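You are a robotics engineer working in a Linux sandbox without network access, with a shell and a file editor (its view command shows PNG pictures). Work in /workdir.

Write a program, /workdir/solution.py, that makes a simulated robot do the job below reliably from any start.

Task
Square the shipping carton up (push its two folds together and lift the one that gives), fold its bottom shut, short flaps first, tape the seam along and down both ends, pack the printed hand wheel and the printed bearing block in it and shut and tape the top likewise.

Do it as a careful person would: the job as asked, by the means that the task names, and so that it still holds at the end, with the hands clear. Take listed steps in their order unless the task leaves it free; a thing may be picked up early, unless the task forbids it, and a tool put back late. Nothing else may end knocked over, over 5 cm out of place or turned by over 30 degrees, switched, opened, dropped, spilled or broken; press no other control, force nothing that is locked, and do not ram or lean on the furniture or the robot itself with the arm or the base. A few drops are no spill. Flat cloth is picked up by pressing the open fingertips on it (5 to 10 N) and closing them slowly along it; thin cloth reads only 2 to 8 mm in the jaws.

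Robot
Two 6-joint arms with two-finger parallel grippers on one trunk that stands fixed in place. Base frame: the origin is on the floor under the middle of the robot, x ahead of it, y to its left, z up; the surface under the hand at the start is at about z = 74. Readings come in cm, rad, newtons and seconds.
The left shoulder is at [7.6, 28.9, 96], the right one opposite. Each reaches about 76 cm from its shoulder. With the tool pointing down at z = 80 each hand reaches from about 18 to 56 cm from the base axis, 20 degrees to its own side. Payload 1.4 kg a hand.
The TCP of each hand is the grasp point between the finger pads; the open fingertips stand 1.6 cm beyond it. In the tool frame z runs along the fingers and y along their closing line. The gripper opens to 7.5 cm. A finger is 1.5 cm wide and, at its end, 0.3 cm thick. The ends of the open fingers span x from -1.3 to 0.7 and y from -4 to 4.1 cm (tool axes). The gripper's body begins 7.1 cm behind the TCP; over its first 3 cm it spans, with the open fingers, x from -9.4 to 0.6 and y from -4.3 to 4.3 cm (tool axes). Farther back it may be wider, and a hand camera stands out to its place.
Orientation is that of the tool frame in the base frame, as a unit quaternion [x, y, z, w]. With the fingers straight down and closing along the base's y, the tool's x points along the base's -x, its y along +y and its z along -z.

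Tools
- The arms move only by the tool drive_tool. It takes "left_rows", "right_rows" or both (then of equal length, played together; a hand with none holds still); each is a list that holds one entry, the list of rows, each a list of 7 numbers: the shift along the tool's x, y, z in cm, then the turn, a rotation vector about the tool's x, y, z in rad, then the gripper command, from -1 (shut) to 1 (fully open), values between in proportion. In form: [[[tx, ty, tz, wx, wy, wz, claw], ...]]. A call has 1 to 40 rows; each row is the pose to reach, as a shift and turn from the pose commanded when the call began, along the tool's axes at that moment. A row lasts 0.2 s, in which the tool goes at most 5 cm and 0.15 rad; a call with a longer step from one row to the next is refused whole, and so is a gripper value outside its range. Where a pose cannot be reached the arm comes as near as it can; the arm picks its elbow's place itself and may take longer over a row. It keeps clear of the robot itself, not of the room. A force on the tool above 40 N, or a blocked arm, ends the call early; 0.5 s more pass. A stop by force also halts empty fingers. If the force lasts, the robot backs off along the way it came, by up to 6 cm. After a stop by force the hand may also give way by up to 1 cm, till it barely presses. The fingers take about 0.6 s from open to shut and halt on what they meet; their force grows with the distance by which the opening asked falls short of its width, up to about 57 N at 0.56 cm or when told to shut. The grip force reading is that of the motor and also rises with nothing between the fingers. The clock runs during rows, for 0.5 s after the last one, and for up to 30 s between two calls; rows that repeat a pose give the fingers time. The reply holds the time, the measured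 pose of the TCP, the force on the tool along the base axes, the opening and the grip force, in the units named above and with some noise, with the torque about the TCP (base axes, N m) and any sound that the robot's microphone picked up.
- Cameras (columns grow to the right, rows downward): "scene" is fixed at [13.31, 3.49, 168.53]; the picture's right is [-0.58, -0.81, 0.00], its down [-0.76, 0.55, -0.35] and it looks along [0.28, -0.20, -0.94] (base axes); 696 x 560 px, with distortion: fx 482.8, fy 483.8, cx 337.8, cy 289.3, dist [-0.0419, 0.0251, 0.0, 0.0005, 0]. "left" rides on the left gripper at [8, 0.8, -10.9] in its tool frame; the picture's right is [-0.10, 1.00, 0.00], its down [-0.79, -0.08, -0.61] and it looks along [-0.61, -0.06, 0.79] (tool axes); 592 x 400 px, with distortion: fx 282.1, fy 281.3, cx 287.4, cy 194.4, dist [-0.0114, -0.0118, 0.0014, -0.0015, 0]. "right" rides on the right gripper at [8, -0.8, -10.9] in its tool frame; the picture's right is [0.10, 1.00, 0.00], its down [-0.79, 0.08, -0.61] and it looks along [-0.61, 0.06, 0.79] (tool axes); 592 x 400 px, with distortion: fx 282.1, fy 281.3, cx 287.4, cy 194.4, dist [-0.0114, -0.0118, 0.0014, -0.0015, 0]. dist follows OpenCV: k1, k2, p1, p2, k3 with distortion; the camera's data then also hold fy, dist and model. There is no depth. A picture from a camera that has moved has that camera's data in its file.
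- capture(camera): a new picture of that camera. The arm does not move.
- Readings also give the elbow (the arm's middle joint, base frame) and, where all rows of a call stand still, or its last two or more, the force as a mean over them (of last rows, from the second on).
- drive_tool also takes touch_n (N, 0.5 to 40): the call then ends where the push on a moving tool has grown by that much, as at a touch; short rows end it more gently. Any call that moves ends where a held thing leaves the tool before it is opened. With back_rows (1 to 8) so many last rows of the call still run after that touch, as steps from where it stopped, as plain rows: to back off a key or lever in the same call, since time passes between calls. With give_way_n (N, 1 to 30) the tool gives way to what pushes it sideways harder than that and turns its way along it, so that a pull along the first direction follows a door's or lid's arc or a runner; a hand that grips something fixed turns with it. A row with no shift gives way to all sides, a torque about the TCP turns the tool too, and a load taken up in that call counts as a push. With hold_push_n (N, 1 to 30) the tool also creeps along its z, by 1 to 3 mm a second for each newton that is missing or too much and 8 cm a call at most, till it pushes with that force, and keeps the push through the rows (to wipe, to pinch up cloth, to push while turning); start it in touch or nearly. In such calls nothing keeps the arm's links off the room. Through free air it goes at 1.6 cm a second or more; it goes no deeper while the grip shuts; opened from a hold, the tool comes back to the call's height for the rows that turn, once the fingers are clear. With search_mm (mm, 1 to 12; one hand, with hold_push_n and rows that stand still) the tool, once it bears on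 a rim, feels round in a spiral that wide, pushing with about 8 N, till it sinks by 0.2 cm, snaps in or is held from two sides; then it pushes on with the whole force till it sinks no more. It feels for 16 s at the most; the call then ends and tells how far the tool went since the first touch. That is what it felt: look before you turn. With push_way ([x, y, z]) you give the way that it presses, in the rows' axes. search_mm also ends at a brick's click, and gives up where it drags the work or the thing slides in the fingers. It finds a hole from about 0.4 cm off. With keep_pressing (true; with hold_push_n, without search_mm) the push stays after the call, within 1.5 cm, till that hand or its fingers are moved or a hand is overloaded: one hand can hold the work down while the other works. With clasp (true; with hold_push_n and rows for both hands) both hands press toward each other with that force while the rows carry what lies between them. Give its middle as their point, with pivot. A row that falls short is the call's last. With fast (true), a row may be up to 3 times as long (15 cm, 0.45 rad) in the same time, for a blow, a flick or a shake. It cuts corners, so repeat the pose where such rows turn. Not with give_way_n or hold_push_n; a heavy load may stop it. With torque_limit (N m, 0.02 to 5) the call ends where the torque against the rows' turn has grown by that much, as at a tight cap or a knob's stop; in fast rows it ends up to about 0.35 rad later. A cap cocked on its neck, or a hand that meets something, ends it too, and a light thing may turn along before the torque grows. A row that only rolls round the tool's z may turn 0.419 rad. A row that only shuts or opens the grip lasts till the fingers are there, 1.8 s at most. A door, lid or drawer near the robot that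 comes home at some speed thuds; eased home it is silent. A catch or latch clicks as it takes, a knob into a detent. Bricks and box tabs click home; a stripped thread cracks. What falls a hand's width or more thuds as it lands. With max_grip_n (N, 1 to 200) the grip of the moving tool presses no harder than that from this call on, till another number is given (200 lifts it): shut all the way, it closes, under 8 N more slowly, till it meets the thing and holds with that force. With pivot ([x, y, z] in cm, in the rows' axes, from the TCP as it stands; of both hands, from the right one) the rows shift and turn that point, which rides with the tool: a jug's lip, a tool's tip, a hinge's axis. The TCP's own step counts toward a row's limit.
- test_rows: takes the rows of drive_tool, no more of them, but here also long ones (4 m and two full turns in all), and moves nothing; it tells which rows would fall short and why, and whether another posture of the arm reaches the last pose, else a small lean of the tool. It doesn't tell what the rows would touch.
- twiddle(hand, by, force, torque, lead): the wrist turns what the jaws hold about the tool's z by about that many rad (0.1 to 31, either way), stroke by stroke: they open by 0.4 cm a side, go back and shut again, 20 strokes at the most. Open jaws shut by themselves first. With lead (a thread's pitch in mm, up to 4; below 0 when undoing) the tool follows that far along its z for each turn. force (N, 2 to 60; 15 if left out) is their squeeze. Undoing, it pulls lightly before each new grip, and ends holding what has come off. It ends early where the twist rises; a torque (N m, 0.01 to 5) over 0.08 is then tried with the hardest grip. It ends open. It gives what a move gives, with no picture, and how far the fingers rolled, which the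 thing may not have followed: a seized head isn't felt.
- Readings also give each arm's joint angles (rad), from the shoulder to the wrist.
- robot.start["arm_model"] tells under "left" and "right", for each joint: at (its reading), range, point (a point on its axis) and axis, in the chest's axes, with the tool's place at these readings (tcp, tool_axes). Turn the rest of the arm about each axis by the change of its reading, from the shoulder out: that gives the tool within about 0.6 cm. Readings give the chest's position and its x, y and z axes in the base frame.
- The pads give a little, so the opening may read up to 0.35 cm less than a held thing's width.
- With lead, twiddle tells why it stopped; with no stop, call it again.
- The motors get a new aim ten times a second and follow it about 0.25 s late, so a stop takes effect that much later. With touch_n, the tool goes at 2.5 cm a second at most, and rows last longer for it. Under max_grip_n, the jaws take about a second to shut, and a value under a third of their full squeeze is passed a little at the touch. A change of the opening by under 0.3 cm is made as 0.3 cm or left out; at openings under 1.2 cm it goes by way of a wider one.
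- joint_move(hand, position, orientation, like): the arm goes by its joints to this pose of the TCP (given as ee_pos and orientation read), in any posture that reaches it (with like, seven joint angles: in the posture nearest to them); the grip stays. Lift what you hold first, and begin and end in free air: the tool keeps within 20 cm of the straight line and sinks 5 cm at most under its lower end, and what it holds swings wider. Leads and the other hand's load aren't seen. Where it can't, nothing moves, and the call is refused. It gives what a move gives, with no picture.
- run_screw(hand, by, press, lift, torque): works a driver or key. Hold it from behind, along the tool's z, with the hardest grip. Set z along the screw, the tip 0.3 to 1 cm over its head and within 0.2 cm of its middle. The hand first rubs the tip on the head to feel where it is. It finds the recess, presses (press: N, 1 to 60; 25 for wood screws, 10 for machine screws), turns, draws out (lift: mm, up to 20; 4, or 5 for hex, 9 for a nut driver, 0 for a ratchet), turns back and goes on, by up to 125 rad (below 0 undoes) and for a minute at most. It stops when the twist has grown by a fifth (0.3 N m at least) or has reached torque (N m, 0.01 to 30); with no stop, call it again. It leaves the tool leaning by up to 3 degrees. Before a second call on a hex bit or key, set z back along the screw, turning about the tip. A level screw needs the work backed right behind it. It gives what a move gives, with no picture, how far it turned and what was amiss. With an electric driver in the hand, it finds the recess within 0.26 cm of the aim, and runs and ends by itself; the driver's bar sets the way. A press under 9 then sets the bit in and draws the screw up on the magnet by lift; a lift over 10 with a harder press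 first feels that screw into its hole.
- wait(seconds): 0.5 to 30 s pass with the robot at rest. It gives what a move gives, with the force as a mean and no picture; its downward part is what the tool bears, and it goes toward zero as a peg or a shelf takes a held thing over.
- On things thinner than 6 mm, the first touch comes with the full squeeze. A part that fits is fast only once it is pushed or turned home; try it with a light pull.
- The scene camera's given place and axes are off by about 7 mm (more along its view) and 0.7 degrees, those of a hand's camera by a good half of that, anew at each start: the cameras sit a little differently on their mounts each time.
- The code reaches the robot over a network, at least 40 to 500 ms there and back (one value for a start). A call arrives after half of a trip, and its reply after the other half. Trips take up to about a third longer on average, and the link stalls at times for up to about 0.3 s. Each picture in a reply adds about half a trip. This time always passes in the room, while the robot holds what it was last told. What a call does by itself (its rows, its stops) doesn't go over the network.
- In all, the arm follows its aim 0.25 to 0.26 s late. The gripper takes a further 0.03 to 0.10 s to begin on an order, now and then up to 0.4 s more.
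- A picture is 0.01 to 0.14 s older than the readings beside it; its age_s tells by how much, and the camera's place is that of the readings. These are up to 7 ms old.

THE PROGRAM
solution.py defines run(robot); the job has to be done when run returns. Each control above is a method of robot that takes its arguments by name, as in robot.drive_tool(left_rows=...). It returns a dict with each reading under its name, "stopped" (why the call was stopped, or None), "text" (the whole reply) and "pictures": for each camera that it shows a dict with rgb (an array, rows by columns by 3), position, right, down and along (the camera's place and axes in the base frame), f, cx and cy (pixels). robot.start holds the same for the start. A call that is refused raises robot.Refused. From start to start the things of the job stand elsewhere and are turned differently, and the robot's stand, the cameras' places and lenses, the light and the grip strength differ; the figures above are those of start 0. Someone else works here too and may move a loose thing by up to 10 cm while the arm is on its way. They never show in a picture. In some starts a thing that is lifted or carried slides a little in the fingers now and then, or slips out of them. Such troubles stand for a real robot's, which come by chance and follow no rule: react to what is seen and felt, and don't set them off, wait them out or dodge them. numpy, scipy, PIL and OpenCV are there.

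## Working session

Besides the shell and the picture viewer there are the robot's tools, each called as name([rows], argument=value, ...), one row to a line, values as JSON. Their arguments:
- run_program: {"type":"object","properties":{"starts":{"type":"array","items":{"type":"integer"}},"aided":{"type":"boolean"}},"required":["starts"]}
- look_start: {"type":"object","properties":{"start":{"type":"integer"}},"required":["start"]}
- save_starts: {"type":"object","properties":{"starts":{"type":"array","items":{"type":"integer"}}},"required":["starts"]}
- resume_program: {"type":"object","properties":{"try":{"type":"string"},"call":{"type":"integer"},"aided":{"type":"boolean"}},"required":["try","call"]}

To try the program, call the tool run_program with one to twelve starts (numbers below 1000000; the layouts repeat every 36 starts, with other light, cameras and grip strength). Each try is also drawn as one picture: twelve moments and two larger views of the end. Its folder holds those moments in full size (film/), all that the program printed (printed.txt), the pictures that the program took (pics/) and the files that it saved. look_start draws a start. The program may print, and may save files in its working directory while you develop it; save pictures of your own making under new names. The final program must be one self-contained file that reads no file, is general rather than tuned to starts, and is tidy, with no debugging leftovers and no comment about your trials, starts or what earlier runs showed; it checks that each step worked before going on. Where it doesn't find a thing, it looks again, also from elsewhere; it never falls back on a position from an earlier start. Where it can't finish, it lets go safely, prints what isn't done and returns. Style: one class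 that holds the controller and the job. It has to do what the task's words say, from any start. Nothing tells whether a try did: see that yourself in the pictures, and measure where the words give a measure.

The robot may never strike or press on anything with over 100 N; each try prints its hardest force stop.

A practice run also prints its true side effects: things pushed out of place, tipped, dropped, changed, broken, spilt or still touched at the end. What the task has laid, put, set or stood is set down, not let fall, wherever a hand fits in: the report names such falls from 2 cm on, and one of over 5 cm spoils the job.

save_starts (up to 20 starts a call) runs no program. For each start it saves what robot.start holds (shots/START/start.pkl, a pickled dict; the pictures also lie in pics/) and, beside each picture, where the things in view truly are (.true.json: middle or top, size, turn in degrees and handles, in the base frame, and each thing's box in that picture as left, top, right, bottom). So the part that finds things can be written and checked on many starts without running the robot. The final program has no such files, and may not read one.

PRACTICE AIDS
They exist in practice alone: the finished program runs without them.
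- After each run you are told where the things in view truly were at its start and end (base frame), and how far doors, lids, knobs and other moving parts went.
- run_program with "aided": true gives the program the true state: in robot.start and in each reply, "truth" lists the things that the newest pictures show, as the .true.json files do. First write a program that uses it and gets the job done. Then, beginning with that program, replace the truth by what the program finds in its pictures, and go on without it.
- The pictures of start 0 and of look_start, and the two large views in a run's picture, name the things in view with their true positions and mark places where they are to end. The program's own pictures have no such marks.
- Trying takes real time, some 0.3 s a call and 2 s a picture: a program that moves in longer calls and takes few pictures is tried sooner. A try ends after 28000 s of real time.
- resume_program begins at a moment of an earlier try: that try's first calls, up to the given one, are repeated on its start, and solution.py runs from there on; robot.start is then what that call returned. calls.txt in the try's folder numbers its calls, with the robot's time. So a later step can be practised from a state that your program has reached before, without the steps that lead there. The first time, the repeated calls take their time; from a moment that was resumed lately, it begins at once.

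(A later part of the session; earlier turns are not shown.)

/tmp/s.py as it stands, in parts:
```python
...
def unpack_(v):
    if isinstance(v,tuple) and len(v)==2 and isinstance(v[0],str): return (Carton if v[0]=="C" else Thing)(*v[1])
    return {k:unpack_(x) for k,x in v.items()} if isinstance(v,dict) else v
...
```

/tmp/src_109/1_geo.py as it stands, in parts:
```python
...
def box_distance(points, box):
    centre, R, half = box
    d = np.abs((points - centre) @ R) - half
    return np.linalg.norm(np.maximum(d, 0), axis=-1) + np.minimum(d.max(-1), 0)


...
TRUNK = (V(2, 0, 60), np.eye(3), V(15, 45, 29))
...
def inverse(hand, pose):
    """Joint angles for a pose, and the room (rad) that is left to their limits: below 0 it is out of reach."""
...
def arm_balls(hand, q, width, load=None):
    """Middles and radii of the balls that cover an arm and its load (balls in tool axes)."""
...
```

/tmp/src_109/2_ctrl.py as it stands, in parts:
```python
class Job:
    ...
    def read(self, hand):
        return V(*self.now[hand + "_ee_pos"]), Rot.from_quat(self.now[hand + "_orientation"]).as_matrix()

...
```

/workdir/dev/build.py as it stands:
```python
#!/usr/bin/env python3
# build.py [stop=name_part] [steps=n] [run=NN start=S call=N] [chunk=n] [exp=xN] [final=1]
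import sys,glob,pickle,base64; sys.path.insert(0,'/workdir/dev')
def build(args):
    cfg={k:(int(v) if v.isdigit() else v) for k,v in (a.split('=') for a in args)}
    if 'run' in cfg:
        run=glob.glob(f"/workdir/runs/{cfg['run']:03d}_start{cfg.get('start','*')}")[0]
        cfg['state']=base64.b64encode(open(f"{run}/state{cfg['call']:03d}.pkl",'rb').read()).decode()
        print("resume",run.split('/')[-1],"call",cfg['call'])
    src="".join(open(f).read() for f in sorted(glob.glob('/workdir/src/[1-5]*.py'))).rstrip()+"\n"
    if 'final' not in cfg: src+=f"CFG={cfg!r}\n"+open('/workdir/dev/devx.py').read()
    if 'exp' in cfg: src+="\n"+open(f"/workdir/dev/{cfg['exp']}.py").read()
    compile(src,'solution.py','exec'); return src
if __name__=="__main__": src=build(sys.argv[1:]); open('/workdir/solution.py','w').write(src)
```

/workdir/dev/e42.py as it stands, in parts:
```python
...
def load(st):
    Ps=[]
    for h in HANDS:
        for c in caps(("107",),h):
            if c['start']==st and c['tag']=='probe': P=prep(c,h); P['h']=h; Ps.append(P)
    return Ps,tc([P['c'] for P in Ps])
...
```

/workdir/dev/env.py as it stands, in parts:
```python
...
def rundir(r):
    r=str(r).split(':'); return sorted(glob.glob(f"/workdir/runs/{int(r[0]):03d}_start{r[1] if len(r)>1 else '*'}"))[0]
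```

```bash
cd /workdir; sed -n 1,215p src/4_steps.py
```

```text
    # ---------------------------------------------------------------- the wheel and the block

    def grasps(self, name, thing, most_tilt=50):
        """Poses from which to take a part, the most upright first."""
        found = []
        yaws = [(thing.yaw + flip + skew, abs(skew)) for flip in (0, 180) for skew in (0, -20, 20)]
        for (yaw, skew), pitch, roll, along in product(
                yaws if name == "block" else [(yaw, 0) for yaw in range(-150, 151, 15)],
                (0, 15, -15, 30, -30, 40, 48), (0, 12, -12), (0, -2.2) if name == "block" else (0,)):
            tilt = np.hypot(pitch, roll)
            if tilt <= most_tilt:
                place = thing.centre * V(1, 1, 0) + (TABLE + 0.9 + abs(roll) / 20) * Z
                place = place + along * heading(thing.yaw) * np.sign(cos(yaw - thing.yaw))
                R = Rz(yaw) @ Ry(-pitch) @ Rx(roll) @ DOWN
                place = place + (R[:, 2] * V(1, 1, 0)) * 0.8
                cost = abs(pitch) + 2 * abs(roll) + skew - 8 * along + (name == "wheel") * abs(yaw) / 30
                found.append((cost, (place - R @ TIP, R)))
        return [pose for _, pose in sorted(found, key=lambda grasp: grasp[0])]

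    def best_grasp(self, name, then, most_tilt=50):
        """The hand and the pose for taking a part, such that then(hand, grip) finds a way on; or None."""
        thing, best = self.things[name], (0, None)
        for pose, hand in product(self.grasps(name, thing, most_tilt), HANDS):
            if inverse(hand, pose)[1] > 0.02:
                ease = self.ease(hand, [pose, self.above(pose)], 7.5, (name, "arm"))
                if ease > best[0]:
                    ease = min(ease, then(hand, self.in_hand(thing, pose))[0])
                best = max(best, (ease, (hand, pose)), key=lambda option: option[0])
                if ease >= 0.7:
                    break
        return best[1]

    @staticmethod
    def in_hand(thing, pose):
        """A thing's middle and axes in the tool's axes."""
        return pose[1].T @ (thing.centre - pose[0]), pose[1].T @ Rz(thing.yaw)

    def placing(self, hand, name, grip, spot):
        """Ease and pose for setting a part down at a spot."""
        middle, axes = grip
        radial = azimuth(spot - SHOULDER * V(1, -SIDE[hand], 1)) - azimuth(axes[1]) + 90
        options = []
        for off in (0, -25, 25, -50, 50):
            R = Rz(radial + off) @ axes.T
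            down = (spot + 0.2 * Z - R @ middle, R)
            options.append((self.ease(hand, [down, self.above(down)], 7, (name, "arm")) - abs(off) / 500, down))
        return max(options, key=lambda option: option[0])

    @staticmethod
    def above(pose, height=6):
        return pose[0] + height * unit(Z - pose[1][:, 2]), pose[1]

    def pick(self, name, then, most_tilt=50):
        """Takes a part. Gives the hand and how it holds the part."""
        grasp = self.best_grasp(name, then, most_tilt)
        if grasp is None:
            raise Trouble("the " + name + " is out of reach")
        (hand, pose), planned = grasp, self.things[name]
        self.give_room(hand)
        self.travel({hand: (*self.above(pose), 7.5)})
        thing = self.see_close(hand, name)
        turn = Rz(thing.yaw - planned.yaw)
        pose = (thing.centre + turn @ (pose[0] - planned.centre), turn @ pose[1])
        self.follow({hand: [self.above(pose, 4), pose]}, speed=1.5)
        del self.things[name]
        if self.grip(0, hand, force=25) < 0.6:
            self.follow({hand: [(*pose, 7.5), self.above(pose)]})
            raise Trouble("the fingers missed the " + name)
        grip = self.in_hand(thing, pose)
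        self.load[hand] = np.array([[*grip[0], 1.2]])
        self.put_down[hand] = lambda: self.set_down(hand, name, grip, thing.centre)
        self.follow({hand: [self.above(pose)]})
        return hand, grip

    def free_spot(self, name, outlines, hands):
        """The best place for a part outside these outlines and near to these hands, and how much better it is."""
        spots = np.array([self.things[name].centre] + [
            (x, y, TABLE + SIZE[name][2] / 2) for x in np.arange(self.edge + 3.5, 62, 1)
            for y in np.arange(self.side - 3.5, -35, -1) if x < self.foot(y) - 4 or y > self.leaflet.centre[1] + 28])
        hulls = [cv2.convexHull(np.float32(outline[..., :2]).reshape(-1, 2)) for outline in outlines + [panels(self.carton)]]
        room = np.array([min(-cv2.pointPolygonTest(hull, tuple(spot[:2]), True) for hull in hulls) for spot in spots])
        room -= SIZE[name][0] / 2
        for ball in np.vstack([thing_balls(other, thing) for other, thing in self.things.items() if other != name]):
            room[1:] = np.minimum(room[1:], np.linalg.norm(spots[1:] - ball[:3], axis=1) - ball[3] - 3.5)
        far = sum(np.maximum(np.hypot(spots[:, 0] - 6, spots[:, 1] - 30 * SIDE[hand]) - 54, 0) for hand in hands)
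        brink = np.maximum(5.5 - np.minimum(spots[:, 0] - self.edge, self.side - spots[:, 1]), 0)
        merit = np.minimum(room, 2.5) - 0.25 * (far + np.maximum(29 - spots[:, 0], 0)) - 0.3 * brink
        best = 1 + np.argmax((merit - 0.01 * np.linalg.norm(spots - spots[0], axis=1))[1:])
        return spots[best], merit[best] - merit[0]

    def store(self, name, spot):
        hand, grip = self.pick(name, lambda hand, grip: self.placing(hand, name, grip, spot))
        self.set_down(hand, name, grip, spot)

    def set_down(self, hand, name, grip, spot):
        load, self.load[hand] = self.load[hand], None
        pose = self.placing(hand, name, grip, spot)[1]
        self.load[hand] = load
        self.travel({hand: self.above(pose)}, speed=3)
        self.follow({hand: [pose]}, speed=1.2)
        self.let_go(hand, name)
        self.things[name] = Thing(spot, azimuth(pose[1] @ grip[1][:, 0]))
        self.follow({hand: [self.above(pose)]}, hold=0)

    def let_go(self, hand, name):
        if self.now[hand + "_width"] < 0.6:
            raise Trouble("the " + name + " slipped out")
        self.grip(min(self.now[hand + "_width"] + 1.6, 7.5), hand)
        self.load[hand] = None
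        del self.put_down[hand]

    def clear_away(self, outlines):
        """Moves the parts that lie within these outlines or far off."""
        for name in sorted(set(PARTS) & set(self.things), key=lambda part: -self.things[part].centre[0]):
            spot, gain = self.free_spot(name, outlines, ("left",))
            if gain > 1.3:
                self.store(name, spot)

    def packing(self, hand, name, grip):
        """Ease and poses for setting a part on the carton's floor: the block along one long wall, the wheel along the other."""
        middle, axes = grip
        centre, along = self.carton.centre * V(1, 1, 0), heading(self.long_axis())
        aside = np.cross(Z, along) * (-1 if name == "block" else 1)
        options = []
        for pitch in (0, 8, 15, 20):
            R = leaning(along, pitch)
            tilted = Rot.from_rotvec(np.cross(aside, Z) * np.radians(11)).as_matrix() @ R
            height = TABLE + 2 * BOARD + 0.3 + np.abs((tilted @ axes)[2]) @ SIZE[name] / 2 - (tilted @ middle)[2]
            place = centre + (0.19 * pitch - 0.2) * along
            poses = [(place + (TABLE + 22) * Z, leaning(along, pitch + 12)), (place + (TABLE + 13) * Z, R),
                     (place + aside * (3.2 if name == "block" else 2.2) + height * Z, tilted)]
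            level = np.degrees(np.arccos(min((R @ axes)[2, 2], 1)))
            options.append((self.ease(hand, poses, 3.0, ("carton", "arm", name)) - pitch / 200 - level / 150, poses))
        return max(options, key=lambda option: option[0])

    def pack(self, name):
        def then(hand, grip):
            return self.packing(hand, name, grip)
        if not self.best_grasp(name, then, 33):
            self.store(name, self.free_spot(name, [], HANDS)[0])
        hand, grip = self.pick(name, then, 33)
        poses = then(hand, grip)[1]
        self.travel({hand: poses[0]}, speed=3)
        self.follow({hand: poses[1:]}, speed=1.2)
        if apart(self.reading(hand), poses[2])[0] > 2.5:
            raise Trouble("the " + name + " does not go into the carton")
        self.let_go(hand, name)
        self.packed.add(name)
        self.follow({hand: [poses[1], poses[0]]}, hold=0)
        self.find(name)

    # ---------------------------------------------------------------- the flat carton

    def plan_stands(self):
        """Chooses where the carton stands to be taped, bottom up and top up: a place and a yaw for each."""
        found, things, self.things = self.carton, self.things, {}
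        self.load["right"] = self.gun_load(GUN_HOLD, GUN_GRIP)
        least = min(max(self.gun_pose(self.gun_home, DOWN)[0][1] + 29, -15), self.side - 12)
        for top in (False, True):
            def stand(x, y, yaw):
                self.carton = resting((x, y), Rz(yaw) @ (np.eye(3) if top else BOTTOM_UP), 90, (90, 90, 90 * top, 0))
            options, best = [], (-99, None)
            for x, y, yaw in product(max(self.edge + 11.5, 39) + np.arange(0, 7, 1.5),
                                     np.arange(least, min(6, self.side - 11), 2), range(-40, -10, 3)):
                stand(x, y, yaw)
                q, reach = self.gun_joints(FAR_WAY + NEAR_WAY)
                room = self.clearance("right", q, 2.2, ("carton", "arm")).min()
                options.append((min(room, 12 * reach - 1, 2) - (0.01 if top else 0.1) * y + 0.02 * yaw - 0.05 * x, x, y, yaw))
            for merit, x, y, yaw in sorted(options, reverse=True):
                if merit > best[0]:
                    stand(x, y, yaw)
                    ease = min(self.flap_press()[0], self.anchor_press()[0])
                    stand(x, y, yaw - 5)
                    ease = min(ease, self.fold_way("left", True)[0] + 0.5) if merit + 2 * ease - 2 > best[0] else ease
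                    best = max(best, (merit + 2 * ease - 2, (V(x, y, 0), yaw)), key=lambda option: option[0])
            self.stands[top] = best[1]
        self.carton, self.things, self.load["right"] = found, things, None

    def work_room(self):
        """The outlines that the standing carton takes until the parts are packed."""
        (stand, yaw), place = self.stands[False], self.square_place()
        states = [(place, 90, 45), (place, 90, 90), (place, 61, 140), (self.pack_place(), 0, 90)]
        states += [(place + f * (stand - place), 90 + f * wrap(yaw - 90, 180), 90) for f in (0.25, 0.5, 0.75, 1)]
        return [panels(resting(at, Rz(turn) @ BOTTOM_UP, shear, (0, 0, 0, 0))) for at, turn, shear in states]

    def flat_way(self):
        """Places and yaws through which the flat carton slides to where it can be squared."""
        gun = thing_balls("gun", self.things["gun"])
        start, yaw = self.carton.centre, azimuth(self.carton.axes[:, 2])

        def gun_room(place, turn):
            R = Rz(turn) @ self.fold_grip("right", 0)
            tip = place * V(1, 1, 0) - (LONG + SHORT + 1.5) * heading(turn + 90) + TABLE * Z
            middles, radii = arm_balls("right", inverse("right", (tip - R @ TIP, R))[0], 0)
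            return (np.linalg.norm(middles[:, None] - gun[:, :3], axis=-1) - gun[:, 3] - radii[:, None]).min()
        end = V(min(max(45.5, self.edge + 12), self.foot(V(-30, 0)).min() - 14), min(self.side - 30, -17), start[2])
        while gun_room(end, 0) < 2 and end[1] < self.side - 22.5:
            end[1] += 0.5
        if (abs(yaw) < 7 and -1.5 < start[0] - end[0] < 3.5 and -2 < start[1] - end[1] < 4 and start[1] < self.side - 21.5
                and gun_room(start, yaw) > min(0.5, gun_room(end, 0) - 1)):
            return [(start, yaw)]
        best = (-99, None)
        for bulge in product((0, -3, -6, -9), (0, 3, 6)):
            way = [(start + f * (end - start) + sin(180 * f) * V(*bulge, 0), (1 - f) * yaw) for f in np.linspace(0, 1, 9)]
            room = 2.0
            for place, turn in way[1:-1]:
                box = (place + 2.5 * Z, Rz(turn), V(12.4, 18.3, 3))
                corners = place + V(*product((-12.4, 12.4), (-18.3, 18.3), [0])) @ Rz(turn).T
                room = min(room, (box_distance(gun[:, :3], box) - gun[:, 3]).min(), place[0] - self.edge - 9,
                           (self.foot(corners[:, 1]) - corners[:, 0]).min())
            best = max(best, (room - 0.1 * np.linalg.norm(bulge), way), key=lambda option: option[0])
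        return best[1]

    def make_room(self, way):
        outlines = [panels(resting(place, Rz(yaw) @ LYING, 2, (0, 0, 0, 0))) for place, yaw in way]
```

```bash
cd /workdir; ls runs/110_start124 | head -30; grep -n -E "^(26[0-9]|28[0-9])" runs/110_start124/calls.txt | cut -c1-300 | head -20; grep -n -i "reach" runs/110_start124/printed.txt | cut -c1-400 | head; grep -n -E "POST|TRUNK" src/1_geo.py
```

```text
calls.txt
cap002_scene.pkl
cap005_left.pkl
cap008_left.pkl
cap011_left.pkl
cap015_right.pkl
cap018_right.pkl
cap021_right.pkl
cap022_scene.pkl
cap024_scene.pkl
cap025_scene.pkl
cap027_left.pkl
cap036_left.pkl
cap045_scene.pkl
cap049_scene.pkl
cap051_scene.pkl
cap086_scene.pkl
cap089_scene.pkl
cap097_scene.pkl
cap099_scene.pkl
cap110_scene.pkl
cap112_scene.pkl
cap117_scene.pkl
cap120_scene.pkl
cap127_scene.pkl
cap129_scene.pkl
cap146_scene.pkl
cap148_right.pkl
cap155_scene.pkl
cap158_right.pkl
260:260 730.8 s drive_tool
261:261 731.0 s capture
262:262 732.6 s drive_tool
263:263 737.7 s drive_tool
264:264 740.0 s drive_tool
265:265 741.7 s wait
266:266 742.9 s drive_tool
267:267 744.6 s drive_tool
268:268 747.4 s drive_tool
269:269 749.2 s wait
280:280 778.2 s drive_tool
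281:281 779.2 s joint_move
282:282 779.5 s capture
283:283 781.3 s capture
284:284 787.2 s drive_tool
285:285 787.5 s capture
286:286 789.0 s drive_tool
287:287 794.1 s drive_tool
288:288 796.2 s drive_tool
289:289 797.9 s wait
112:TRUNK = (V(2, 0, 60), np.eye(3), V(15, 45, 29))
113:POST, POST_RADIUS = V(-6.4, 0), 5.5
```

```bash
cd /workdir; cat dev/lg.py; sed -n 1,200p dev/devx.py | cut -c1-220
```

```text
#!/usr/bin/env python3
# lg.py run [start] first last : compact log of steps
import sys,glob,re
a=sys.argv[1:]; r=a[0].split(':'); d=sorted(glob.glob(f"/workdir/runs/{int(r[0]):03d}_start{r[1] if len(r)>1 else '*'}"))[0]
lo,hi=(int(a[1]),int(a[2] if len(a)>2 and a[2].isdigit() else a[1])) if len(a)>1 and a[1].isdigit() else (0,99)
k=-1; last=None; out=[]
for l in open(d+'/log.txt'):
    l=re.sub(r'\s+',' ',l.strip()).replace('[ ','[').replace(' ]',']').replace('drive ','').replace('. ',' ').replace('.]',']')
    m=re.match(r'# STEP (\d+)',l)
    if m: k=int(m[1])
    if not lo<=k<=hi: continue
    if l.startswith('c=['):
        if l!=last and 'n' not in a: out[-1]+='  | '+l[2:].replace('tilt=0 ','').replace('up=','').replace('fl=','').replace('yaw=','y')
        last=l
    elif 'captu' in l: out.append('cap')
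    else: out.append(re.sub(r't=\S+ ','',l).replace(' w0.0',''))
for l in out:
    if l=='cap' or ('n' in a and l[0]!='#' and 'STOP' not in l) or ('r' in a and not (l[0]=='#' or 'STOP' in l)) or ('c' in a and l[0]=='#' and 'STEP' not in l): continue
    print(l[:230])
import pickle, base64, time, traceback
from scipy.optimize import least_squares
np.set_printoptions(precision=1, suppress=True, linewidth=200)
NAMES={"block":"printed bearing block","wheel":"printed hand wheel","gun":"red tape gun"}
class Spy:
    def __init__(s,robot,job): s.r=robot; s.start=robot.start if not CFG.get('state') else {**robot.start,'pictures':{'scene':{'position':(0,0,0)}}}; s.Refused=robot.Refused; s.n=CFG.get("call",0); s.job=job
    def __getattr__(s,k):
        f=getattr(s.r,k)
        def g(**a):
            r=f(**a); s.n+=1; s.job.spy(k,a,r); return r
        return g
def things_of(r):
    t=r.get("truth"); t=t["things"] if isinstance(t,dict) else t
    return {x["name"]:x for x in t or []}
LAST=[2.0]
def true_carton(T,guess):
    obs=[]
    for k,w in enumerate(("front","left","back","right")):
        n="shipping carton"+("" if w=="front" else f" {w} wall")
        if n in T: obs.append((k,0,V(*T[n]["centre"])))
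        for e,end in ((-1,"bottom"),(1,"top")):
            n=f"shipping carton {w} {end} flap"
            if n in T: obs.append((k,e,V(*T[n]["pivot"])))
    if len(obs)<5:
        if "shipping carton" not in T or "shipping carton inside" not in T: return None
        f=V(*T["shipping carton"]["centre"]); v=V(*T["shipping carton inside"]["top"])-f; a=-heading(T["shipping carton"]["yaw"])
        if abs(v@a)>1.5: return None
        R=Rot.align_vectors([a,unit(v)],[X,unit(V(0,7.6,-4.2))],weights=[1,5])[0].as_matrix(); sh=LAST[0]
        return Carton(f+SHORT*R@V(-cos(sh),sin(sh),0),R,sh,np.full((2,4),np.nan))
    ang={w:T.get(f"shipping carton {w} wall",{}).get("now") for w in ("left","right","back")}
    sh=[a if w!="back" else 180-a for w,a in ang.items() if a is not None]
    def res(x,R0):
        R=Rot.from_rotvec(x[3:6]).as_matrix()@R0; d=V(-cos(x[6]),sin(x[6]),0)
        W=[-SHORT*d,LONG*X,SHORT*d,-LONG*X]
        return np.r_[np.concatenate([x[:3]+R@(W[k]+e*(4.8-.4*(k%2))*Z)-p for k,e,p in obs]),[(x[6]-s)*.3 for s in sh]]
    m=np.mean([o[2] for o in obs],0)
    fits=[(least_squares(res,np.r_[m,0,0,0,sh[0] if sh else 90],args=(R0,)),R0) for R0 in ([guess.axes,guess.axes@Rz(180)] if guess else [LYING,Rz(90)@LYING,Rz(-90)@LYING])]
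    f,R0=min(fits,key=lambda f:f[0].cost); x=f.x
    fl=np.array([[T.get(f"shipping carton {w} {end} flap",{}).get("now",np.nan) for w in ("front","left","back","right")] for end in ("bottom","top")])
    LAST[0]=x[6]
    return Carton(x[:3],Rot.from_rotvec(x[3:6]).as_matrix()@R0,x[6],fl)
def show(c):
    k=np.argmax(abs(c.axes[2])); tilt=np.degrees(np.arccos(min(1,abs(c.axes[2,k]))))
    return f"c={c.centre} up={'+-'[int(c.axes[2,k]<0)]}{'abt'[k]} yaw={azimuth(c.axes[:,2 if k<2 else 0]):.0f} tilt={tilt:.0f} sh={c.shear:.0f} fl="+"|".join(" ".join("-" if np.isnan(v) else f"{v:.0f}" for v in r) for r 
def pack_(v):
    return ("C",tuple(v)) if isinstance(v,Carton) else ("T",tuple(v)) if isinstance(v,Thing) else {k:pack_(x) for k,x in v.items()} if isinstance(v,dict) else v
def unpack_(v):
    if isinstance(v,tuple) and len(v)==2 and isinstance(v[0],str): return (Carton if v[0]=="C" else Thing)(*v[1])
    return {k:unpack_(x) for k,x in v.items()} if isinstance(v,dict) else v
_sg=sighting
def sighting(view,carton):
    c=_sg(view,carton); open("log.txt","a").write(f"  # SIGHT {c.centre-carton.centre} {np.degrees(Rot.from_matrix(c.axes@carton.axes.T).as_rotvec())} mis{misfit(view,c):.2f}\n"); return c
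class Dev(Job):
    def __init__(s,robot):
        s.T={}; s.flaps=np.zeros((2,4)); s.tag=""; s.k=-1; s.loose=False; s.errs=[]
        super().__init__(Spy(robot,s)); s.T=things_of(robot.start)
        if CFG.get("state"): s.__dict__.update(unpack_(pickle.loads(base64.b64decode(CFG["state"])))); LAST[0]=s.carton.shear if s.carton else 2; s.tries=Counter(s.tries); s.overhead=unit(s.eye-MIDDLE)[2]>0.35
    def spy(s,k,a,r):
        if "truth" in r: s.T=things_of(r)
        line=f"[{s.robot.n}] {k[:5]} t={r.get('time_s')}"
        if k=="drive_tool":
            for h in HANDS:
                if h+"_rows" in a: line+=f" {h[0]}{len(a[h+'_rows'][0])} {V(*r[h+'_ee_pos'])} F{V(*r[h+'_wrist_force'])} w{r[h+'_width']}"
        line+=" "+" ".join(l for l in r["text"].split("\n") if "heard" in l)+(" STOP "+r["stopped"][:120] if r.get("stopped") else "")
        if k=="joint_move": line+=" JOINT "+str(V(*r[a["hand"]+"_ee_pos"]))+str(V(*a["position"]))
        if "reach" in r["text"]: line+="\n  # TEXT "+" ".join(l for l in r["text"].split("\n") if "reach" in l)[:400]
        c=true_carton(s.T,s.carton) if s.carton else None
        if c: line+="\n        "+show(c); s.flaps=np.where(np.isnan(c.flaps),s.flaps,c.flaps)
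        open("log.txt","a").write(line+"\n")
    def play(s,rows,**o):
        c=CFG.get("chunk")
        if not c or "travel" in [t.name for t in traceback.extract_stack()[-3:]]: return super().play(rows,**o)
        for i in range(0,max(map(len,rows.values())),c): super().play({h:r[i:i+c] for h,r in rows.items()},**o)
    def note(s,*a):
        open("log.txt","a").write("  # "+" ".join(map(str,a))+"\n")
    def capture(s,camera):
        v=super().capture(camera)
        pickle.dump(dict(pic=s.now["pictures"][camera],truth=s.T,true=(lambda c:c and tuple(c))(true_carton(s.T,s.carton)),flaps=s.flaps,tag=s.tag,k=s.k,q={h:s.joints(h) for h in HANDS},read={h:s.read(h) for h in HANDS},
        return v
    def true_thing(s,name):
        t=s.T.get(NAMES[name]); return t and Thing(V(*t["centre"]),t["yaw"])
    def see_carton(s):
        want=s.carton; v=super().see_carton(); c=true_carton(s.T,s.carton); x=""
        if c: x=f"ERR {(s.carton.centre-c.centre)[:2]} {np.degrees(apart(c,s.carton)[1]):.0f} sh{wrap(s.carton.shear-c.shear):.0f}"; s.errs.append((s.carton.centre-c.centre)[:2])
        for n,t in s.things.items():
            u=s.true_thing(n)
            if u and np.linalg.norm((u.centre-t.centre)[:2])>1: x+=f" {n}{(t.centre-u.centre)[:2]}"
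        s.note("SEEN",show(s.carton),f"mis{misfit(v,s.carton):.2f}",x); return v
    def see_close(s,hand,name):
        t=super().see_close(hand,name); u=s.true_thing(name); s.note("CLOSE",name,t.centre,round(t.yaw),u and (t.centre-u.centre)); return t
    def roll(s,place,pitch,force=(0,0,0),*a,**k):
        d=super().roll(place,pitch,force,*a,**k); g=s.T.get(NAMES["gun"]); c=true_carton(s.T,s.carton); x=""
        if g and c:
            G=s.pose("right")[1]@GUN_HOLD.T; az=s.long_axis()+wrap(azimuth(c.axes[:,0])-s.long_axis(),180)
            x=(V(*g["centre"])+G@ROLLER-c.centre-4.98*Z)@Rz(az)
            x[1]+=14.15*cos(pitch)*sin(wrap(g["yaw"]-azimuth(G[:,0]),180))*(pitch<80)
        s.note("ROLL",place,round(pitch),V(*force),"read",s.roller()+s.offset,"true~",x,"off",s.offset,"RIP"*d,"SNAP" if "snap" in s.heard else "")
        return d
    def twist(s):
        f=s.follow
        def g(*a,**k): f(*a,**k); s.note("TIPS",round(s.tip("left")[1]-s.tip("right")[1],1))
        s.follow=g
        try: super().twist()
        finally: del s.follow
    def feel(s,*a):
        super().feel(*a); s.note("FEEL",s.offset)
    def plan_stands(s):
        super().plan_stands(); s.note("PLAN edge",s.edge,"side",s.side,"leaflet",s.leaflet.centre,round(s.leaflet.yaw),"lens",s.lens_error[2:],"slack",*np.degrees(list(s.slack.values())),"st",*[f"{p[0]:.0f},{p[1]:.0f},{y
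    def save(s,loose):
        s.loose=loose
        pickle.dump(pack_({k:v for k,v in s.__dict__.items() if k not in ("robot","now","T","put_down","follow","way_out","backdrop")}),open(f"state{s.robot.n:03d}.pkl","wb"))
    def next_step(s):
        s.save(False); step=super().next_step()
        if step is None or CFG.get("stop","\0").replace("_"," ") in step[0] or CFG.get("steps",999)<=0:
            print("END",step and step[0],"calls",s.robot.n,"t",round(s.now["time_s"]),"err",np.median(s.errs,0) if s.errs else ""); return None
        if "steps" in CFG: CFG["steps"]-=1
        s.k+=1; s.tag=step[0]; s.note("STEP",s.k,s.tag,"call",s.robot.n); return step
    def let_loose(s):
        s.save(True); s.note("LOOSE"); super().let_loose()
    def attempt(s,*actions):
        def wrapped(a):
            def f():
                try: a()
                except (Trouble,s.robot.Refused) as e:
                    tb=traceback.extract_tb(e.__traceback__); m=f"T{s.k} {s.tag[:22]} @{s.robot.n}: {str(e)[:75]} "+">".join(t.name for t in tb[1:-1] if t.name not in("play","follow","<lambda>"))
                    print(m); s.note(m); raise
            return f
        return super().attempt(*map(wrapped,actions))
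def run(robot):
    job=globals()[CFG.get("cls","Dev")](robot)
    if job.loose:
        for h in HANDS:
            if job.load[h] is not None: job.put_down[h]=lambda: None
        any(job.attempt(job.let_loose,job.see_carton,job.find_missing) for _ in range(3))
    job.run()
```

```bash
cd /workdir; awk '/STEP 12/,/STEP 13/' runs/110_start124/log.txt | grep -v "^  *c=" | cut -c1-480; sed -n 1,135p src/1_geo.py
```

```text
  # STEP 12 pack the block call 259
[260] drive t=730.8 r21 [26.9  6.7 82.6] F[-1.7 -2.3  0.7] w7.46 
[261] captu t=None 
  # CLOSE block [27.6  6.9 75.7] -47 [-0.   0.2  0. ]
[262] drive t=732.6 r6 [27.   6.9 80.4] F[-0.5 -2.   0.4] w7.46 
  # TEXT right hand out of reach, approached as far as the arm can: row 3 (row 3: the arm would meet the robot's body; short by 1.0 cm and 0.0 rad)
[263] drive t=737.7 r5 [27.   7.  80.4] F[0.4 0.7 0.4] w0.0 
[264] drive t=740.0 r5 [26.9  6.8 86.1] F[-2.2 -4.  -0.9] w7.5 
  # T12 pack the block @264: the fingers missed the block pack
  # LOOSE
[265] wait t=741.7 
[266] drive t=742.9 r2 [27.   7.  89.8] F[-0.5 -0.9 -2.2] w7.5 
[267] drive t=744.6 r5 [27.   6.9 93.9] F[-0.9 -2.9 -0.5] w7.5 
[268] drive t=747.4 r20 [ 36.4  -7.6 102.8] F[4.4 1.9 3. ] w7.5 
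  # TEXT right hand out of reach, approached as far as the arm can: row 8 (row 8: joint 4 at its end (1 is at the shoulder); short by 1.1 cm and 0.035 rad)
  # T12 pack the block @268: the right arm was held back see_carton>see_carton>views>look>travel
  # LOOSE
[269] wait t=749.2 
[270] drive t=752.6 r13 [ 37.8 -29.8  98.3] F[ 2.2 -0.5  0.1] w7.5 
[271] joint t=753.5  JOINT [ 37.8 -29.9  98.1][ 37.9 -30.   98. ]
[272] captu t=None 
  # SEEN c=[ 39.1 -10.1  79. ] up=+t yaw=-1 tilt=0 sh=87 fl=90 90 90 90|2 1 0 1 mis0.02 ERR [0.  0.1] 0 sh-1
[273] captu t=None 
  # STEP 13 pack the block call 273
"""Squares up a flat shipping carton, shuts and tapes its bottom, packs two printed parts and shuts and tapes the top.

Lengths are in cm, forces in N, angles in degrees (joint angles in rad). A pose is (position, axes) in the base frame.
"""
import re
from collections import Counter, namedtuple
from contextlib import suppress
from itertools import chain, product

import cv2
import numpy as np
from scipy.optimize import least_squares, minimize
from scipy.spatial.transform import Rotation as Rot


def V(*numbers):
    return np.array(numbers, float)


def unit(v):
    return np.asarray(v, float) / np.linalg.norm(v, axis=-1, keepdims=True)


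def sin(angle):
    return np.sin(np.radians(angle))


def cos(angle):
    return np.cos(np.radians(angle))


def wrap(angle, period=360):
    return (angle + period / 2) % period - period / 2


def heading(angle):
    return V(cos(angle), sin(angle), 0)


def azimuth(v):
    return np.degrees(np.arctan2(v[1], v[0]))


def spin(axis, rad):
    """Rotation matrices about a coordinate axis, one for each angle."""
    i, j = (axis + 1) % 3, (axis + 2) % 3
    R = np.zeros(np.shape(rad) + (3, 3))
    R[..., axis, axis] = 1
    R[..., i, i] = R[..., j, j] = np.cos(rad)
    R[..., j, i] = np.sin(rad)
    R[..., i, j] = -R[..., j, i]
    return R


def Rx(angle):
    return spin(0, np.radians(angle))


def Ry(angle):
    return spin(1, np.radians(angle))


def Rz(angle):
    return spin(2, np.radians(angle))


def frame(z, x):
    """Axes with this z, and with an x as near to the given one as can be."""
    z = unit(z)
    x = unit(x - z * (z @ x))
    return np.column_stack([x, np.cross(z, x), z])


def leaning(toward, tilt):
    """Fingers that point down and lean toward a level direction, with the camera under them."""
    return frame(toward * sin(tilt) - Z * cos(tilt), -toward)


def between(a, b, share):
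    turn = Rot.from_matrix(a[1].T @ b[1]).as_rotvec()
    return a[0] + share * (b[0] - a[0]), a[1] @ Rot.from_rotvec(share * turn).as_matrix()


def apart(a, b):
    """Distance and angle (rad) between two poses."""
    return np.linalg.norm(a[0] - b[0]), np.arccos(np.clip((np.trace(a[1].T @ b[1]) - 1) / 2, -1, 1))


def box_distance(points, box):
    centre, R, half = box
    d = np.abs((points - centre) @ R) - half
    return np.linalg.norm(np.maximum(d, 0), axis=-1) + np.minimum(d.max(-1), 0)


X, Y, Z = np.eye(3)
DOWN = leaning(X, 0)
TABLE = 74.0
MIDDLE = V(43, -10, TABLE + 8)  # of the room in which the work is done

# The arms. The left one is the mirror image of the right one.
HANDS = ("left", "right")
SIDE = {"left": 1.0, "right": -1.0}
OTHER = {"left": "right", "right": "left"}
SHOULDER = V(6, -30, 96)
LOW = V(-2.583, -1.536, 0.035, -1.536, 0.035, -2.059)
HIGH = V(3.019, 2.059, 3.054, 1.536, 3.107, 2.059)
STIFFNESS = V(296, 320, 320, 8.8, 8.8, 8.8)  # N m per rad, from the command to the true joint
FLEX = 0.25  # give that the readings don't show, as a share of that which they show
SLACK = np.radians(V(0.3, 0.7, 0.6, 4, 1.1, 3.5))  # how far the joints' readings may be off
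TRUED = V(0, 0.5, 2, 0.64, 1.57, 0)  # at these joint angles the tool's place is read rightly all the same
TIP, LENS = V(0, 0, 1.6), V(8, 0, -10.9)
TRUNK = (V(2, 0, 60), np.eye(3), V(15, 45, 29))
POST, POST_RADIUS = V(-6.4, 0), 5.5
# Balls (x, y, z, radius) that cover the upper arm, the forearm, the wrist, the hand and a shut finger.
BALLS = [np.array(balls, float) for balls in (
    [(0, 0, 7, 5), (0, 0, 13, 4.5), (0, 0, 19, 4.5), (0, 0, 26.4, 5.5)],
    [(4, 0, 5, 5), (10, 0, 6, 4), (15, 0, 6, 3.8), (20, 0, 6, 3.8), (24.5, 0, 6, 4.5)],
    [(3.7, 0, 3, 4.2), (7.4, 0, 0, 3.8), (7.4, 0, 6, 3.8)],
    [(-4.4, 0, -13.5, 3.4), (-4.4, 0, -10.3, 3.2), (-8.2, 0, -9, 2), (-1.5, 2.4, -7.5, 2.3), (-1.5, -2.4, -7.5, 2.3),
     (-4.5, 2.6, -7.5, 2.2), (-4.5, -2.6, -7.5, 2.2), (-7.4, 2.4, -7.2, 2.3), (-7.4, -2.4, -7.2, 2.3),
     (0.5, 0, -12.3, 1.5), (3, 0, -12.3, 1.5), (5.5, 0, -12.3, 1.5), (8.4, -0.8, -12.2, 2.2)],
    [(0, 0.2, 0.9, 0.8), (-0.4, 0.4, -0.7, 1.2), (-1.2, 0.7, -2.6, 1.7), (-1.2, 1.1, -5, 1.8), (-3.4, 1.1, -4.4, 1.8),
     (-6.6, 1.1, -5.9, 1.8)])]
RADII = np.concatenate([balls[:, 3] for balls in BALLS + BALLS[-1:]])


def links(hand, q):
    """Frames of upper arm, forearm, wrist and tool for joint angles of shape (..., 6)."""
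    q = np.moveaxis(np.asarray(q, float), -1, 0)
    R0 = spin(2, q[0])
    p1, R1 = SHOULDER + R0 @ V(2, 0, 0), R0 @ spin(1, q[1])
    p2, R2 = p1 + R1 @ V(0, 0, 26.4), R1 @ spin(1, q[2] - np.pi / 2)
    p3, R3 = p2 + R2 @ V(24.5, 0, 6), R2 @ spin(1, q[3])
    R4 = R3 @ spin(2, np.pi / 2 - q[4]) @ spin(0, q[5]) @ Ry(90)
    p4 = p3 + R3 @ V(7.4, 0, 0) + R4 @ V(4.4, 0, 16.63)
```

```bash
cd /workdir; cat dev/env.py; sed -n 135,280p src/1_geo.py; grep -h "robot's body\|meet" runs/1[01]*/log.txt | sed 's/.*(row [0-9]*: //; s/; short.*//' | sort | uniq -c | sort -rn | head
```

```text
import sys,glob,pickle; sys.path.insert(0,'/workdir/dev')
from build import build
exec(compile(build([]),'/tmp/s.py','exec')); open('/tmp/s.py','w').write(build([]))
def rundir(r):
    r=str(r).split(':'); return sorted(glob.glob(f"/workdir/runs/{int(r[0]):03d}_start{r[1] if len(r)>1 else '*'}"))[0]
    p4 = p3 + R3 @ V(7.4, 0, 0) + R4 @ V(4.4, 0, 16.63)
    mirror = V(1, -SIDE[hand], 1)
    return [(p * mirror, R * np.outer(mirror, mirror)) for p, R in ((p1, R1), (p2, R2), (p3, R3), (p4, R4))]


def forward(hand, q):
    return links(hand, q)[-1]


def inverse(hand, pose):
    """Joint angles for a pose, and the room (rad) that is left to their limits: below 0 it is out of reach."""
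    mirror = V(1, -SIDE[hand], 1)
    p, R = pose[0] * mirror, pose[1] * np.outer(mirror, mirror)
    wrist = p - R @ V(4.4, 0, 16.63) - SHOULDER
    q1 = np.arctan2(wrist[1], wrist[0])
    A = spin(2, -q1) @ R
    yaw = np.arcsin(np.clip(A[1, 2], -1, 1))
    pitch = (np.arctan2(-A[2, 2], A[0, 2]) + np.pi / 2) % (2 * np.pi) - np.pi / 2
    B = (spin(1, pitch) @ spin(2, yaw)).T @ A
    out, up = np.hypot(*wrist[:2]) - 2 - 7.4 * np.cos(pitch), wrist[2] + 7.4 * np.sin(pitch)
    upper, fore, span = 26.4, np.hypot(24.5, 6), np.hypot(out, up)
    bend = np.arccos(np.clip((span ** 2 - upper ** 2 - fore ** 2) / (2 * upper * fore), -1, 1))
    q2 = np.arctan2(out, up) - np.arctan2(fore * np.sin(bend), upper + fore * np.cos(bend))
    q3 = bend + np.arctan2(6, 24.5)
    q = V(q1, q2, q3, pitch - q2 - q3 + np.pi / 2, np.pi / 2 - yaw, np.arctan2(B[2, 1], B[1, 1]))
    return q, min((q - LOW).min(), (HIGH - q).min(), (upper + fore - span) / 10)


def drift(hand, slack):
    return forward(hand, TRUED + slack)[0] - forward(hand, TRUED)[0]


def actual(hand, pose, slack):
    """Where the tool truly is at a pose that the robot reads or is told, if its joints are off by the slack."""
    p, R = forward(hand, inverse(hand, pose)[0] + slack)
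    return p - drift(hand, slack), R


def nominal(hand, pose, slack):
    """What to tell the robot to get a pose, or a near one if it lies a little beyond the joints' limits."""
    pose = (pose[0] + drift(hand, slack), pose[1])

    def miss(q):
        p, R = forward(hand, q + slack)
        return np.r_[p - pose[0], 15 * Rot.from_matrix(R @ pose[1].T).as_rotvec()]
    q = np.clip(inverse(hand, pose)[0] - slack, LOW + 0.006, HIGH - 0.006)
    if np.linalg.norm(miss(q)) > 0.01:
        q = least_squares(miss, q, bounds=(LOW + 0.005, HIGH - 0.005), max_nfev=15).x
        if np.linalg.norm(miss(q)) > 4:
            raise Trouble("a pose is out of reach")
    return forward(hand, q)


def pushing(hand, pose, *loads):
    """The command under which the soft arm rests at this pose and exerts the loads: (point in tool axes, force)."""
    q = inverse(hand, pose)[0]
    p, R = forward(hand, q + 1e-5 * np.vstack([np.zeros(6), np.eye(6)]))
    for point, force in loads:
        moved = p + R @ point
        q = q + (moved[1:] - moved[0]) @ force * 1e3 / STIFFNESS
    return forward(hand, q)


def touching(hand, place, R, force=(0, 0, 0), tip=TIP):
    """The command that puts the fingertips at a place, pushing with a force."""
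    pose = (place - R @ tip, R)
    return pushing(hand, pose, (tip, force)) if np.any(force) and inverse(hand, pose)[1] > -0.1 else pose


def arm_balls(hand, q, width, load=None):
    """Middles and radii of the balls that cover an arm and its load (balls in tool axes)."""
    mirror = V(1, -SIDE[hand], 1)
    finger = BALLS[4][:, :3] + V(0, width / 2, 0)
    tool = [BALLS[3][:, :3] * mirror, finger, finger * V(1, -1, 1)] + ([] if load is None else [load[:, :3]])
    local = [balls[:, :3] * mirror for balls in BALLS[:3]] + [np.vstack(tool)]
    middles = [p[..., None, :] + points @ np.swapaxes(R, -1, -2) for (p, R), points in zip(links(hand, q), local)]
    return np.concatenate(middles, -2), RADII if load is None else np.r_[RADII, load[:, 3]]


# The carton. Its axes run along the long walls, across them and from bottom to top. Shear is the angle between
# the walls; flaps are the angles (90 is shut) at the bottom and at the top, each long, short, long and short.
Carton = namedtuple("Carton", "centre axes shear flaps")
LONG, SHORT, WALL, FLAP, BOARD = 10.68, 7.68, 4.8, 7.6, 0.35
CREASE = (19, 26)  # N cm that bend a short flap and a long one
LYING = np.column_stack([Y, Z, X])
BOTTOM_UP = np.column_stack([X, -Y, -Z])


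def panels(carton):
    """Corners of the four walls and the eight flaps."""
    across = V(-cos(carton.shear), sin(carton.shear), 0)
    posts = [LONG * a * X + SHORT * b * across for a, b in ((-1, -1), (1, -1), (1, 1), (-1, 1))]
    a, b = np.array(posts), np.roll(posts, -1, 0)
    along, half = np.array([X, across, -X, -across]), (WALL - V(0, 0.4, 0, 0.4))[:, None] * Z
    quads = [[a - half, b - half, b + half, a + half]]
    for end, angles in zip((-1, 1), carton.flaps[..., None]):
        c, d = a + 0.3 * along + end * half, b - 0.3 * along + end * half
        out = FLAP * (cos(angles) * end * Z + sin(angles) * along[:, [1, 0, 2]] * V(-1, 1, 0))
        quads.append([c, d, d + out, c + out])
    return carton.centre + np.swapaxes(quads, 1, 2).reshape(12, 4, 3) @ carton.axes.T


def resting(place, axes, shear, flaps):
    """A carton that rests on the table. The flaps may be given in pairs: bottom short and long, top short and long."""
    flaps = np.array(flaps, float).reshape(2, -1)
    carton = Carton(V(place[0], place[1], 0), axes, shear, flaps if flaps.size == 8 else flaps[:, [1, 0, 1, 0]])
    return carton._replace(centre=carton.centre + Z * (TABLE + BOARD / 2 - panels(carton)[..., 2].min()))


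def standing(carton):
    return abs(carton.axes[2, 2]) > 0.5


def carton_box(carton):
    local = (panels(carton).reshape(-1, 3) - carton.centre) @ carton.axes
    low, high = local.min(0) - BOARD / 2, local.max(0) + BOARD / 2
    return carton.centre + carton.axes @ (low + high) / 2, carton.axes, (high - low) / 2


# Loose things lie at a middle and a yaw. The gun's axes run to its nose, to the left of that and up as it lies.
Thing = namedtuple("Thing", "centre yaw")
PARTS = ("block", "wheel")
SIZE = {"block": V(7.2, 2.8, 3.4), "wheel": V(5.1, 5.1, 3.0), "gun": V(30.7, 12.5, 5.8)}
GUN_BALLS = np.array([(3.6, 0.75, 0, 6), (-13, -1.85, 0, 3), (-9, -1.85, 0, 3), (-4.5, -1.85, 0, 3),
                      (10.3, -2.5, 0, 3), (13.6, -4, 1.4, 2.2), (13.6, -4, -1.4, 2.2)])
GUN_GRIP = V(-6.5, -1.85, -0.5)
GUN_HOLD = Ry(-10) @ DOWN @ Rz(180)  # the tool's axes in the gun's while taping
GUN_WEIGHT, GUN_MIDDLE = 4.3, V(1.5, 0, 0)
ROLLER, ROLLER_RADIUS = V(14.15, -5.05, 0), 1.2
REACH = LONG + 2.2  # from the carton's middle to the roller on an end wall
# The roller's outermost places (along, beside and over the seam) and the gun's pitch there.
FAR_WAY = ((7.5, -14, -3, 86), (15, 0, -3, 88), (13, 0, -5.2, 88), (13.5, 0, 3, 86), (7.6, 0, 1.2, 82))
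NEAR_WAY = ((-7.7, 0, 1.2, 48), (-14.5, 0, -1, 36), (-13, 0, -5.2, 36))
ASIDE = (0, 0.9, -0.9, 1.8, -1.8, 2.9, -2.9, 4, -4)  # where to try beside the seam if the tape doesn't take


def thing_balls(name, thing):
    balls = {"gun": GUN_BALLS, "wheel": np.array([(0, 0, -0.5, 2.8)]),
             "block": np.array([(-2, 0, -0.5, 2.1), (0, 0, 0, 2), (2, 0, -0.5, 2.1)])}[name]
    return np.column_stack([thing.centre + balls[:, :3] @ Rz(thing.yaw).T, balls[:, 3]])


class Trouble(Exception):
    """A step did not go as it should."""


     28 the arm would meet the other arm
     10 the arm would meet the robot's body
      1   # T9 tape the bottom @277: the gun does not meet the carton tape>tape_near_end>feel
      1   # T19 tape the top @414: the gun does not meet the carton tape>feel_for_carton>feel
      1   # T16 tape the bottom @880: the gun does not meet the carton tape>tape_near_end>feel
      1   # T14 tape the bottom @721: the gun does not meet the carton tape>tape_near_end>feel
      1   # T13 tape the bottom @577: the gun does not meet the carton tape>tape_near_end>feel
      1   # T11 tape the bottom @423: the gun does not meet the carton tape>tape_near_end>feel
```

```bash
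cd /workdir; cat > dev/e50.py <<'E'
exec(open('/workdir/dev/env.py').read())
d=rundir('110:124'); st=unpack_(pickle.load(open(d+'/state259.pkl','rb')))
j=Job.__new__(Job); j.__dict__.update(st); 
for c in ('261','275'):
    cp=pickle.load(open(glob.glob(d+f'/cap{c}_*')[0],'rb')); print(c,cp['q'],cp['read']['right'])
q=cp['q']['right']; p,R=cp['read']['right']
for dz in (0,-2,-3,-6):
    q=inverse('right',(p+dz*Z,R))[0]
    m,r=arm_balls('right',q,7.5); dd=box_distance(m,TRUNK)-r
    print(dz,np.round(q,2),[(int(i),round(dd[i],1),m[i].round(1).tolist()) for i in np.argsort(np.where(np.arange(len(r))<4,99,dd))[:3]])
E
python3 dev/e50.py; grep -l "robot's body" runs/*/log.txt; grep -h -B4 "robot's body" runs/10*/log.txt | grep -v "^  *c=" | cut -c1-250 | head -20
```

```text
261 {'left': array([-0.7,  0.3,  1.6,  1.3,  1.6, -0. ]), 'right': array([ 1.1,  0.8,  1.4,  1. ,  1.6, -1.2])} (array([26.9,  6.7, 82.6]), array([[ 0.7, -0.7, -0. ],
       [-0.7, -0.7,  0. ],
       [-0. , -0. , -1. ]]))
275 {'left': array([-0.7,  0.3,  1.6,  1.3,  1.6, -0. ]), 'right': array([ 1.1,  0.8,  1.4,  1. ,  1.6, -1.2])} (array([26.9,  6.7, 82.6]), array([[ 0.7, -0.7, -0. ],
       [-0.7, -0.7,  0. ],
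       [-0. , -0. , -1. ]]))
0 [ 1.1  0.7  1.4  0.9  1.5 -1.2] [(30, np.float64(0.2), [19.0, 8.1, 88.7]), (19, np.float64(1.1), [20.2, 10.3, 90.0]), (29, np.float64(2.3), [21.1, 5.8, 87.1])]
-2 [ 1.1  0.8  1.5  0.9  1.5 -1.2] [(30, np.float64(0.2), [19.0, 8.1, 86.7]), (19, np.float64(0.9), [20.2, 10.3, 88.0]), (29, np.float64(2.3), [21.1, 5.8, 85.1])]
-3 [ 1.1  0.8  1.5  0.9  1.5 -1.2] [(30, np.float64(0.2), [19.0, 8.1, 85.7]), (19, np.float64(0.9), [20.2, 10.3, 87.0]), (29, np.float64(2.3), [21.1, 5.8, 84.1])]
-6 [ 1.1  0.8  1.5  0.8  1.5 -1.2] [(30, np.float64(0.2), [19.0, 8.1, 82.7]), (19, np.float64(0.9), [20.2, 10.3, 84.0]), (29, np.float64(2.3), [21.1, 5.8, 81.1])]
runs/067_start27/log.txt
runs/090_start110/log.txt
runs/100_start105/log.txt
runs/100_start110/log.txt
runs/110_start124/log.txt
[27] drive t=62.1 l9 [31.7 10.  80.4] F[ 0.6 -0.3 -0.1] w0.0 r9 [ 35.3 -20.3  80.2] F[ 2.   1.3 -1.1] w0.0 
[28] drive t=65.9 l24 [30.6  6.7 76.3] F[-0.9  8.6 17.8] w0.0 r24 [ 31.5 -23.8  76.5] F[ 4.3  4.9 11.5] w0.0 
  # TEXT right hand out of reach, approached as far as the arm can: row 14 (row 14: the arm would meet the robot's body; short by 0.6 cm and 0.017 rad)
--
  # STEP 11 stand the carton up call 253
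[254] drive t=608.6 r12 [ 20.4 -12.3  95.4] F[ 0.6  0.2 -0.6] w6.96 
[255] drive t=611.1 r9 [ 22.4 -12.3  88.8] F[-0.4  0.3  4.1] w6.94 
  # TEXT right hand out of reach, approached as far as the arm can: row 8 (row 8: the arm would meet the robot's body; short by 1.5 cm and 0.035 rad)
--
[380] drive t=1024.8 r4 [16.3  5.6 98.5] F[ 0.8  0.2 -2.1] w2.17 
  # ROLL [-10.5   0.    1.2] 38 [-0. -0. -6.] read [-14.6   0.5  -2.1] true~ [-14.1  -0.2  -2.1] off [-1.4  0.8 -0.9]  
[381] drive t=1026.8 r7 [13.5  7.5 96.6] F[ 0.9 -0.6 -3.5] w2.17 
  # TEXT right hand out of reach, approached as far as the arm can: row 6 (row 6: the arm would meet the robot's body; short by 0.4 cm and 0.017 rad)
  # ROLL [-14.1   0.   -1.5] 36 [0. 0. 0.] read [-16.5   1.1  -2.8] true~ [-15.9   0.3  -2.8] off [-2.4  0.8 -0.9]  
[382] drive t=1027.6 r3 [13.5  7.5 96.6] F[-0.6 -1.4 -3.3] w2.17 
  # TEXT right hand out of reach, approached as far as the arm can: row 1 (row 1: the arm would meet the robot's body; short by 0.8 cm and 0.0 rad)
```

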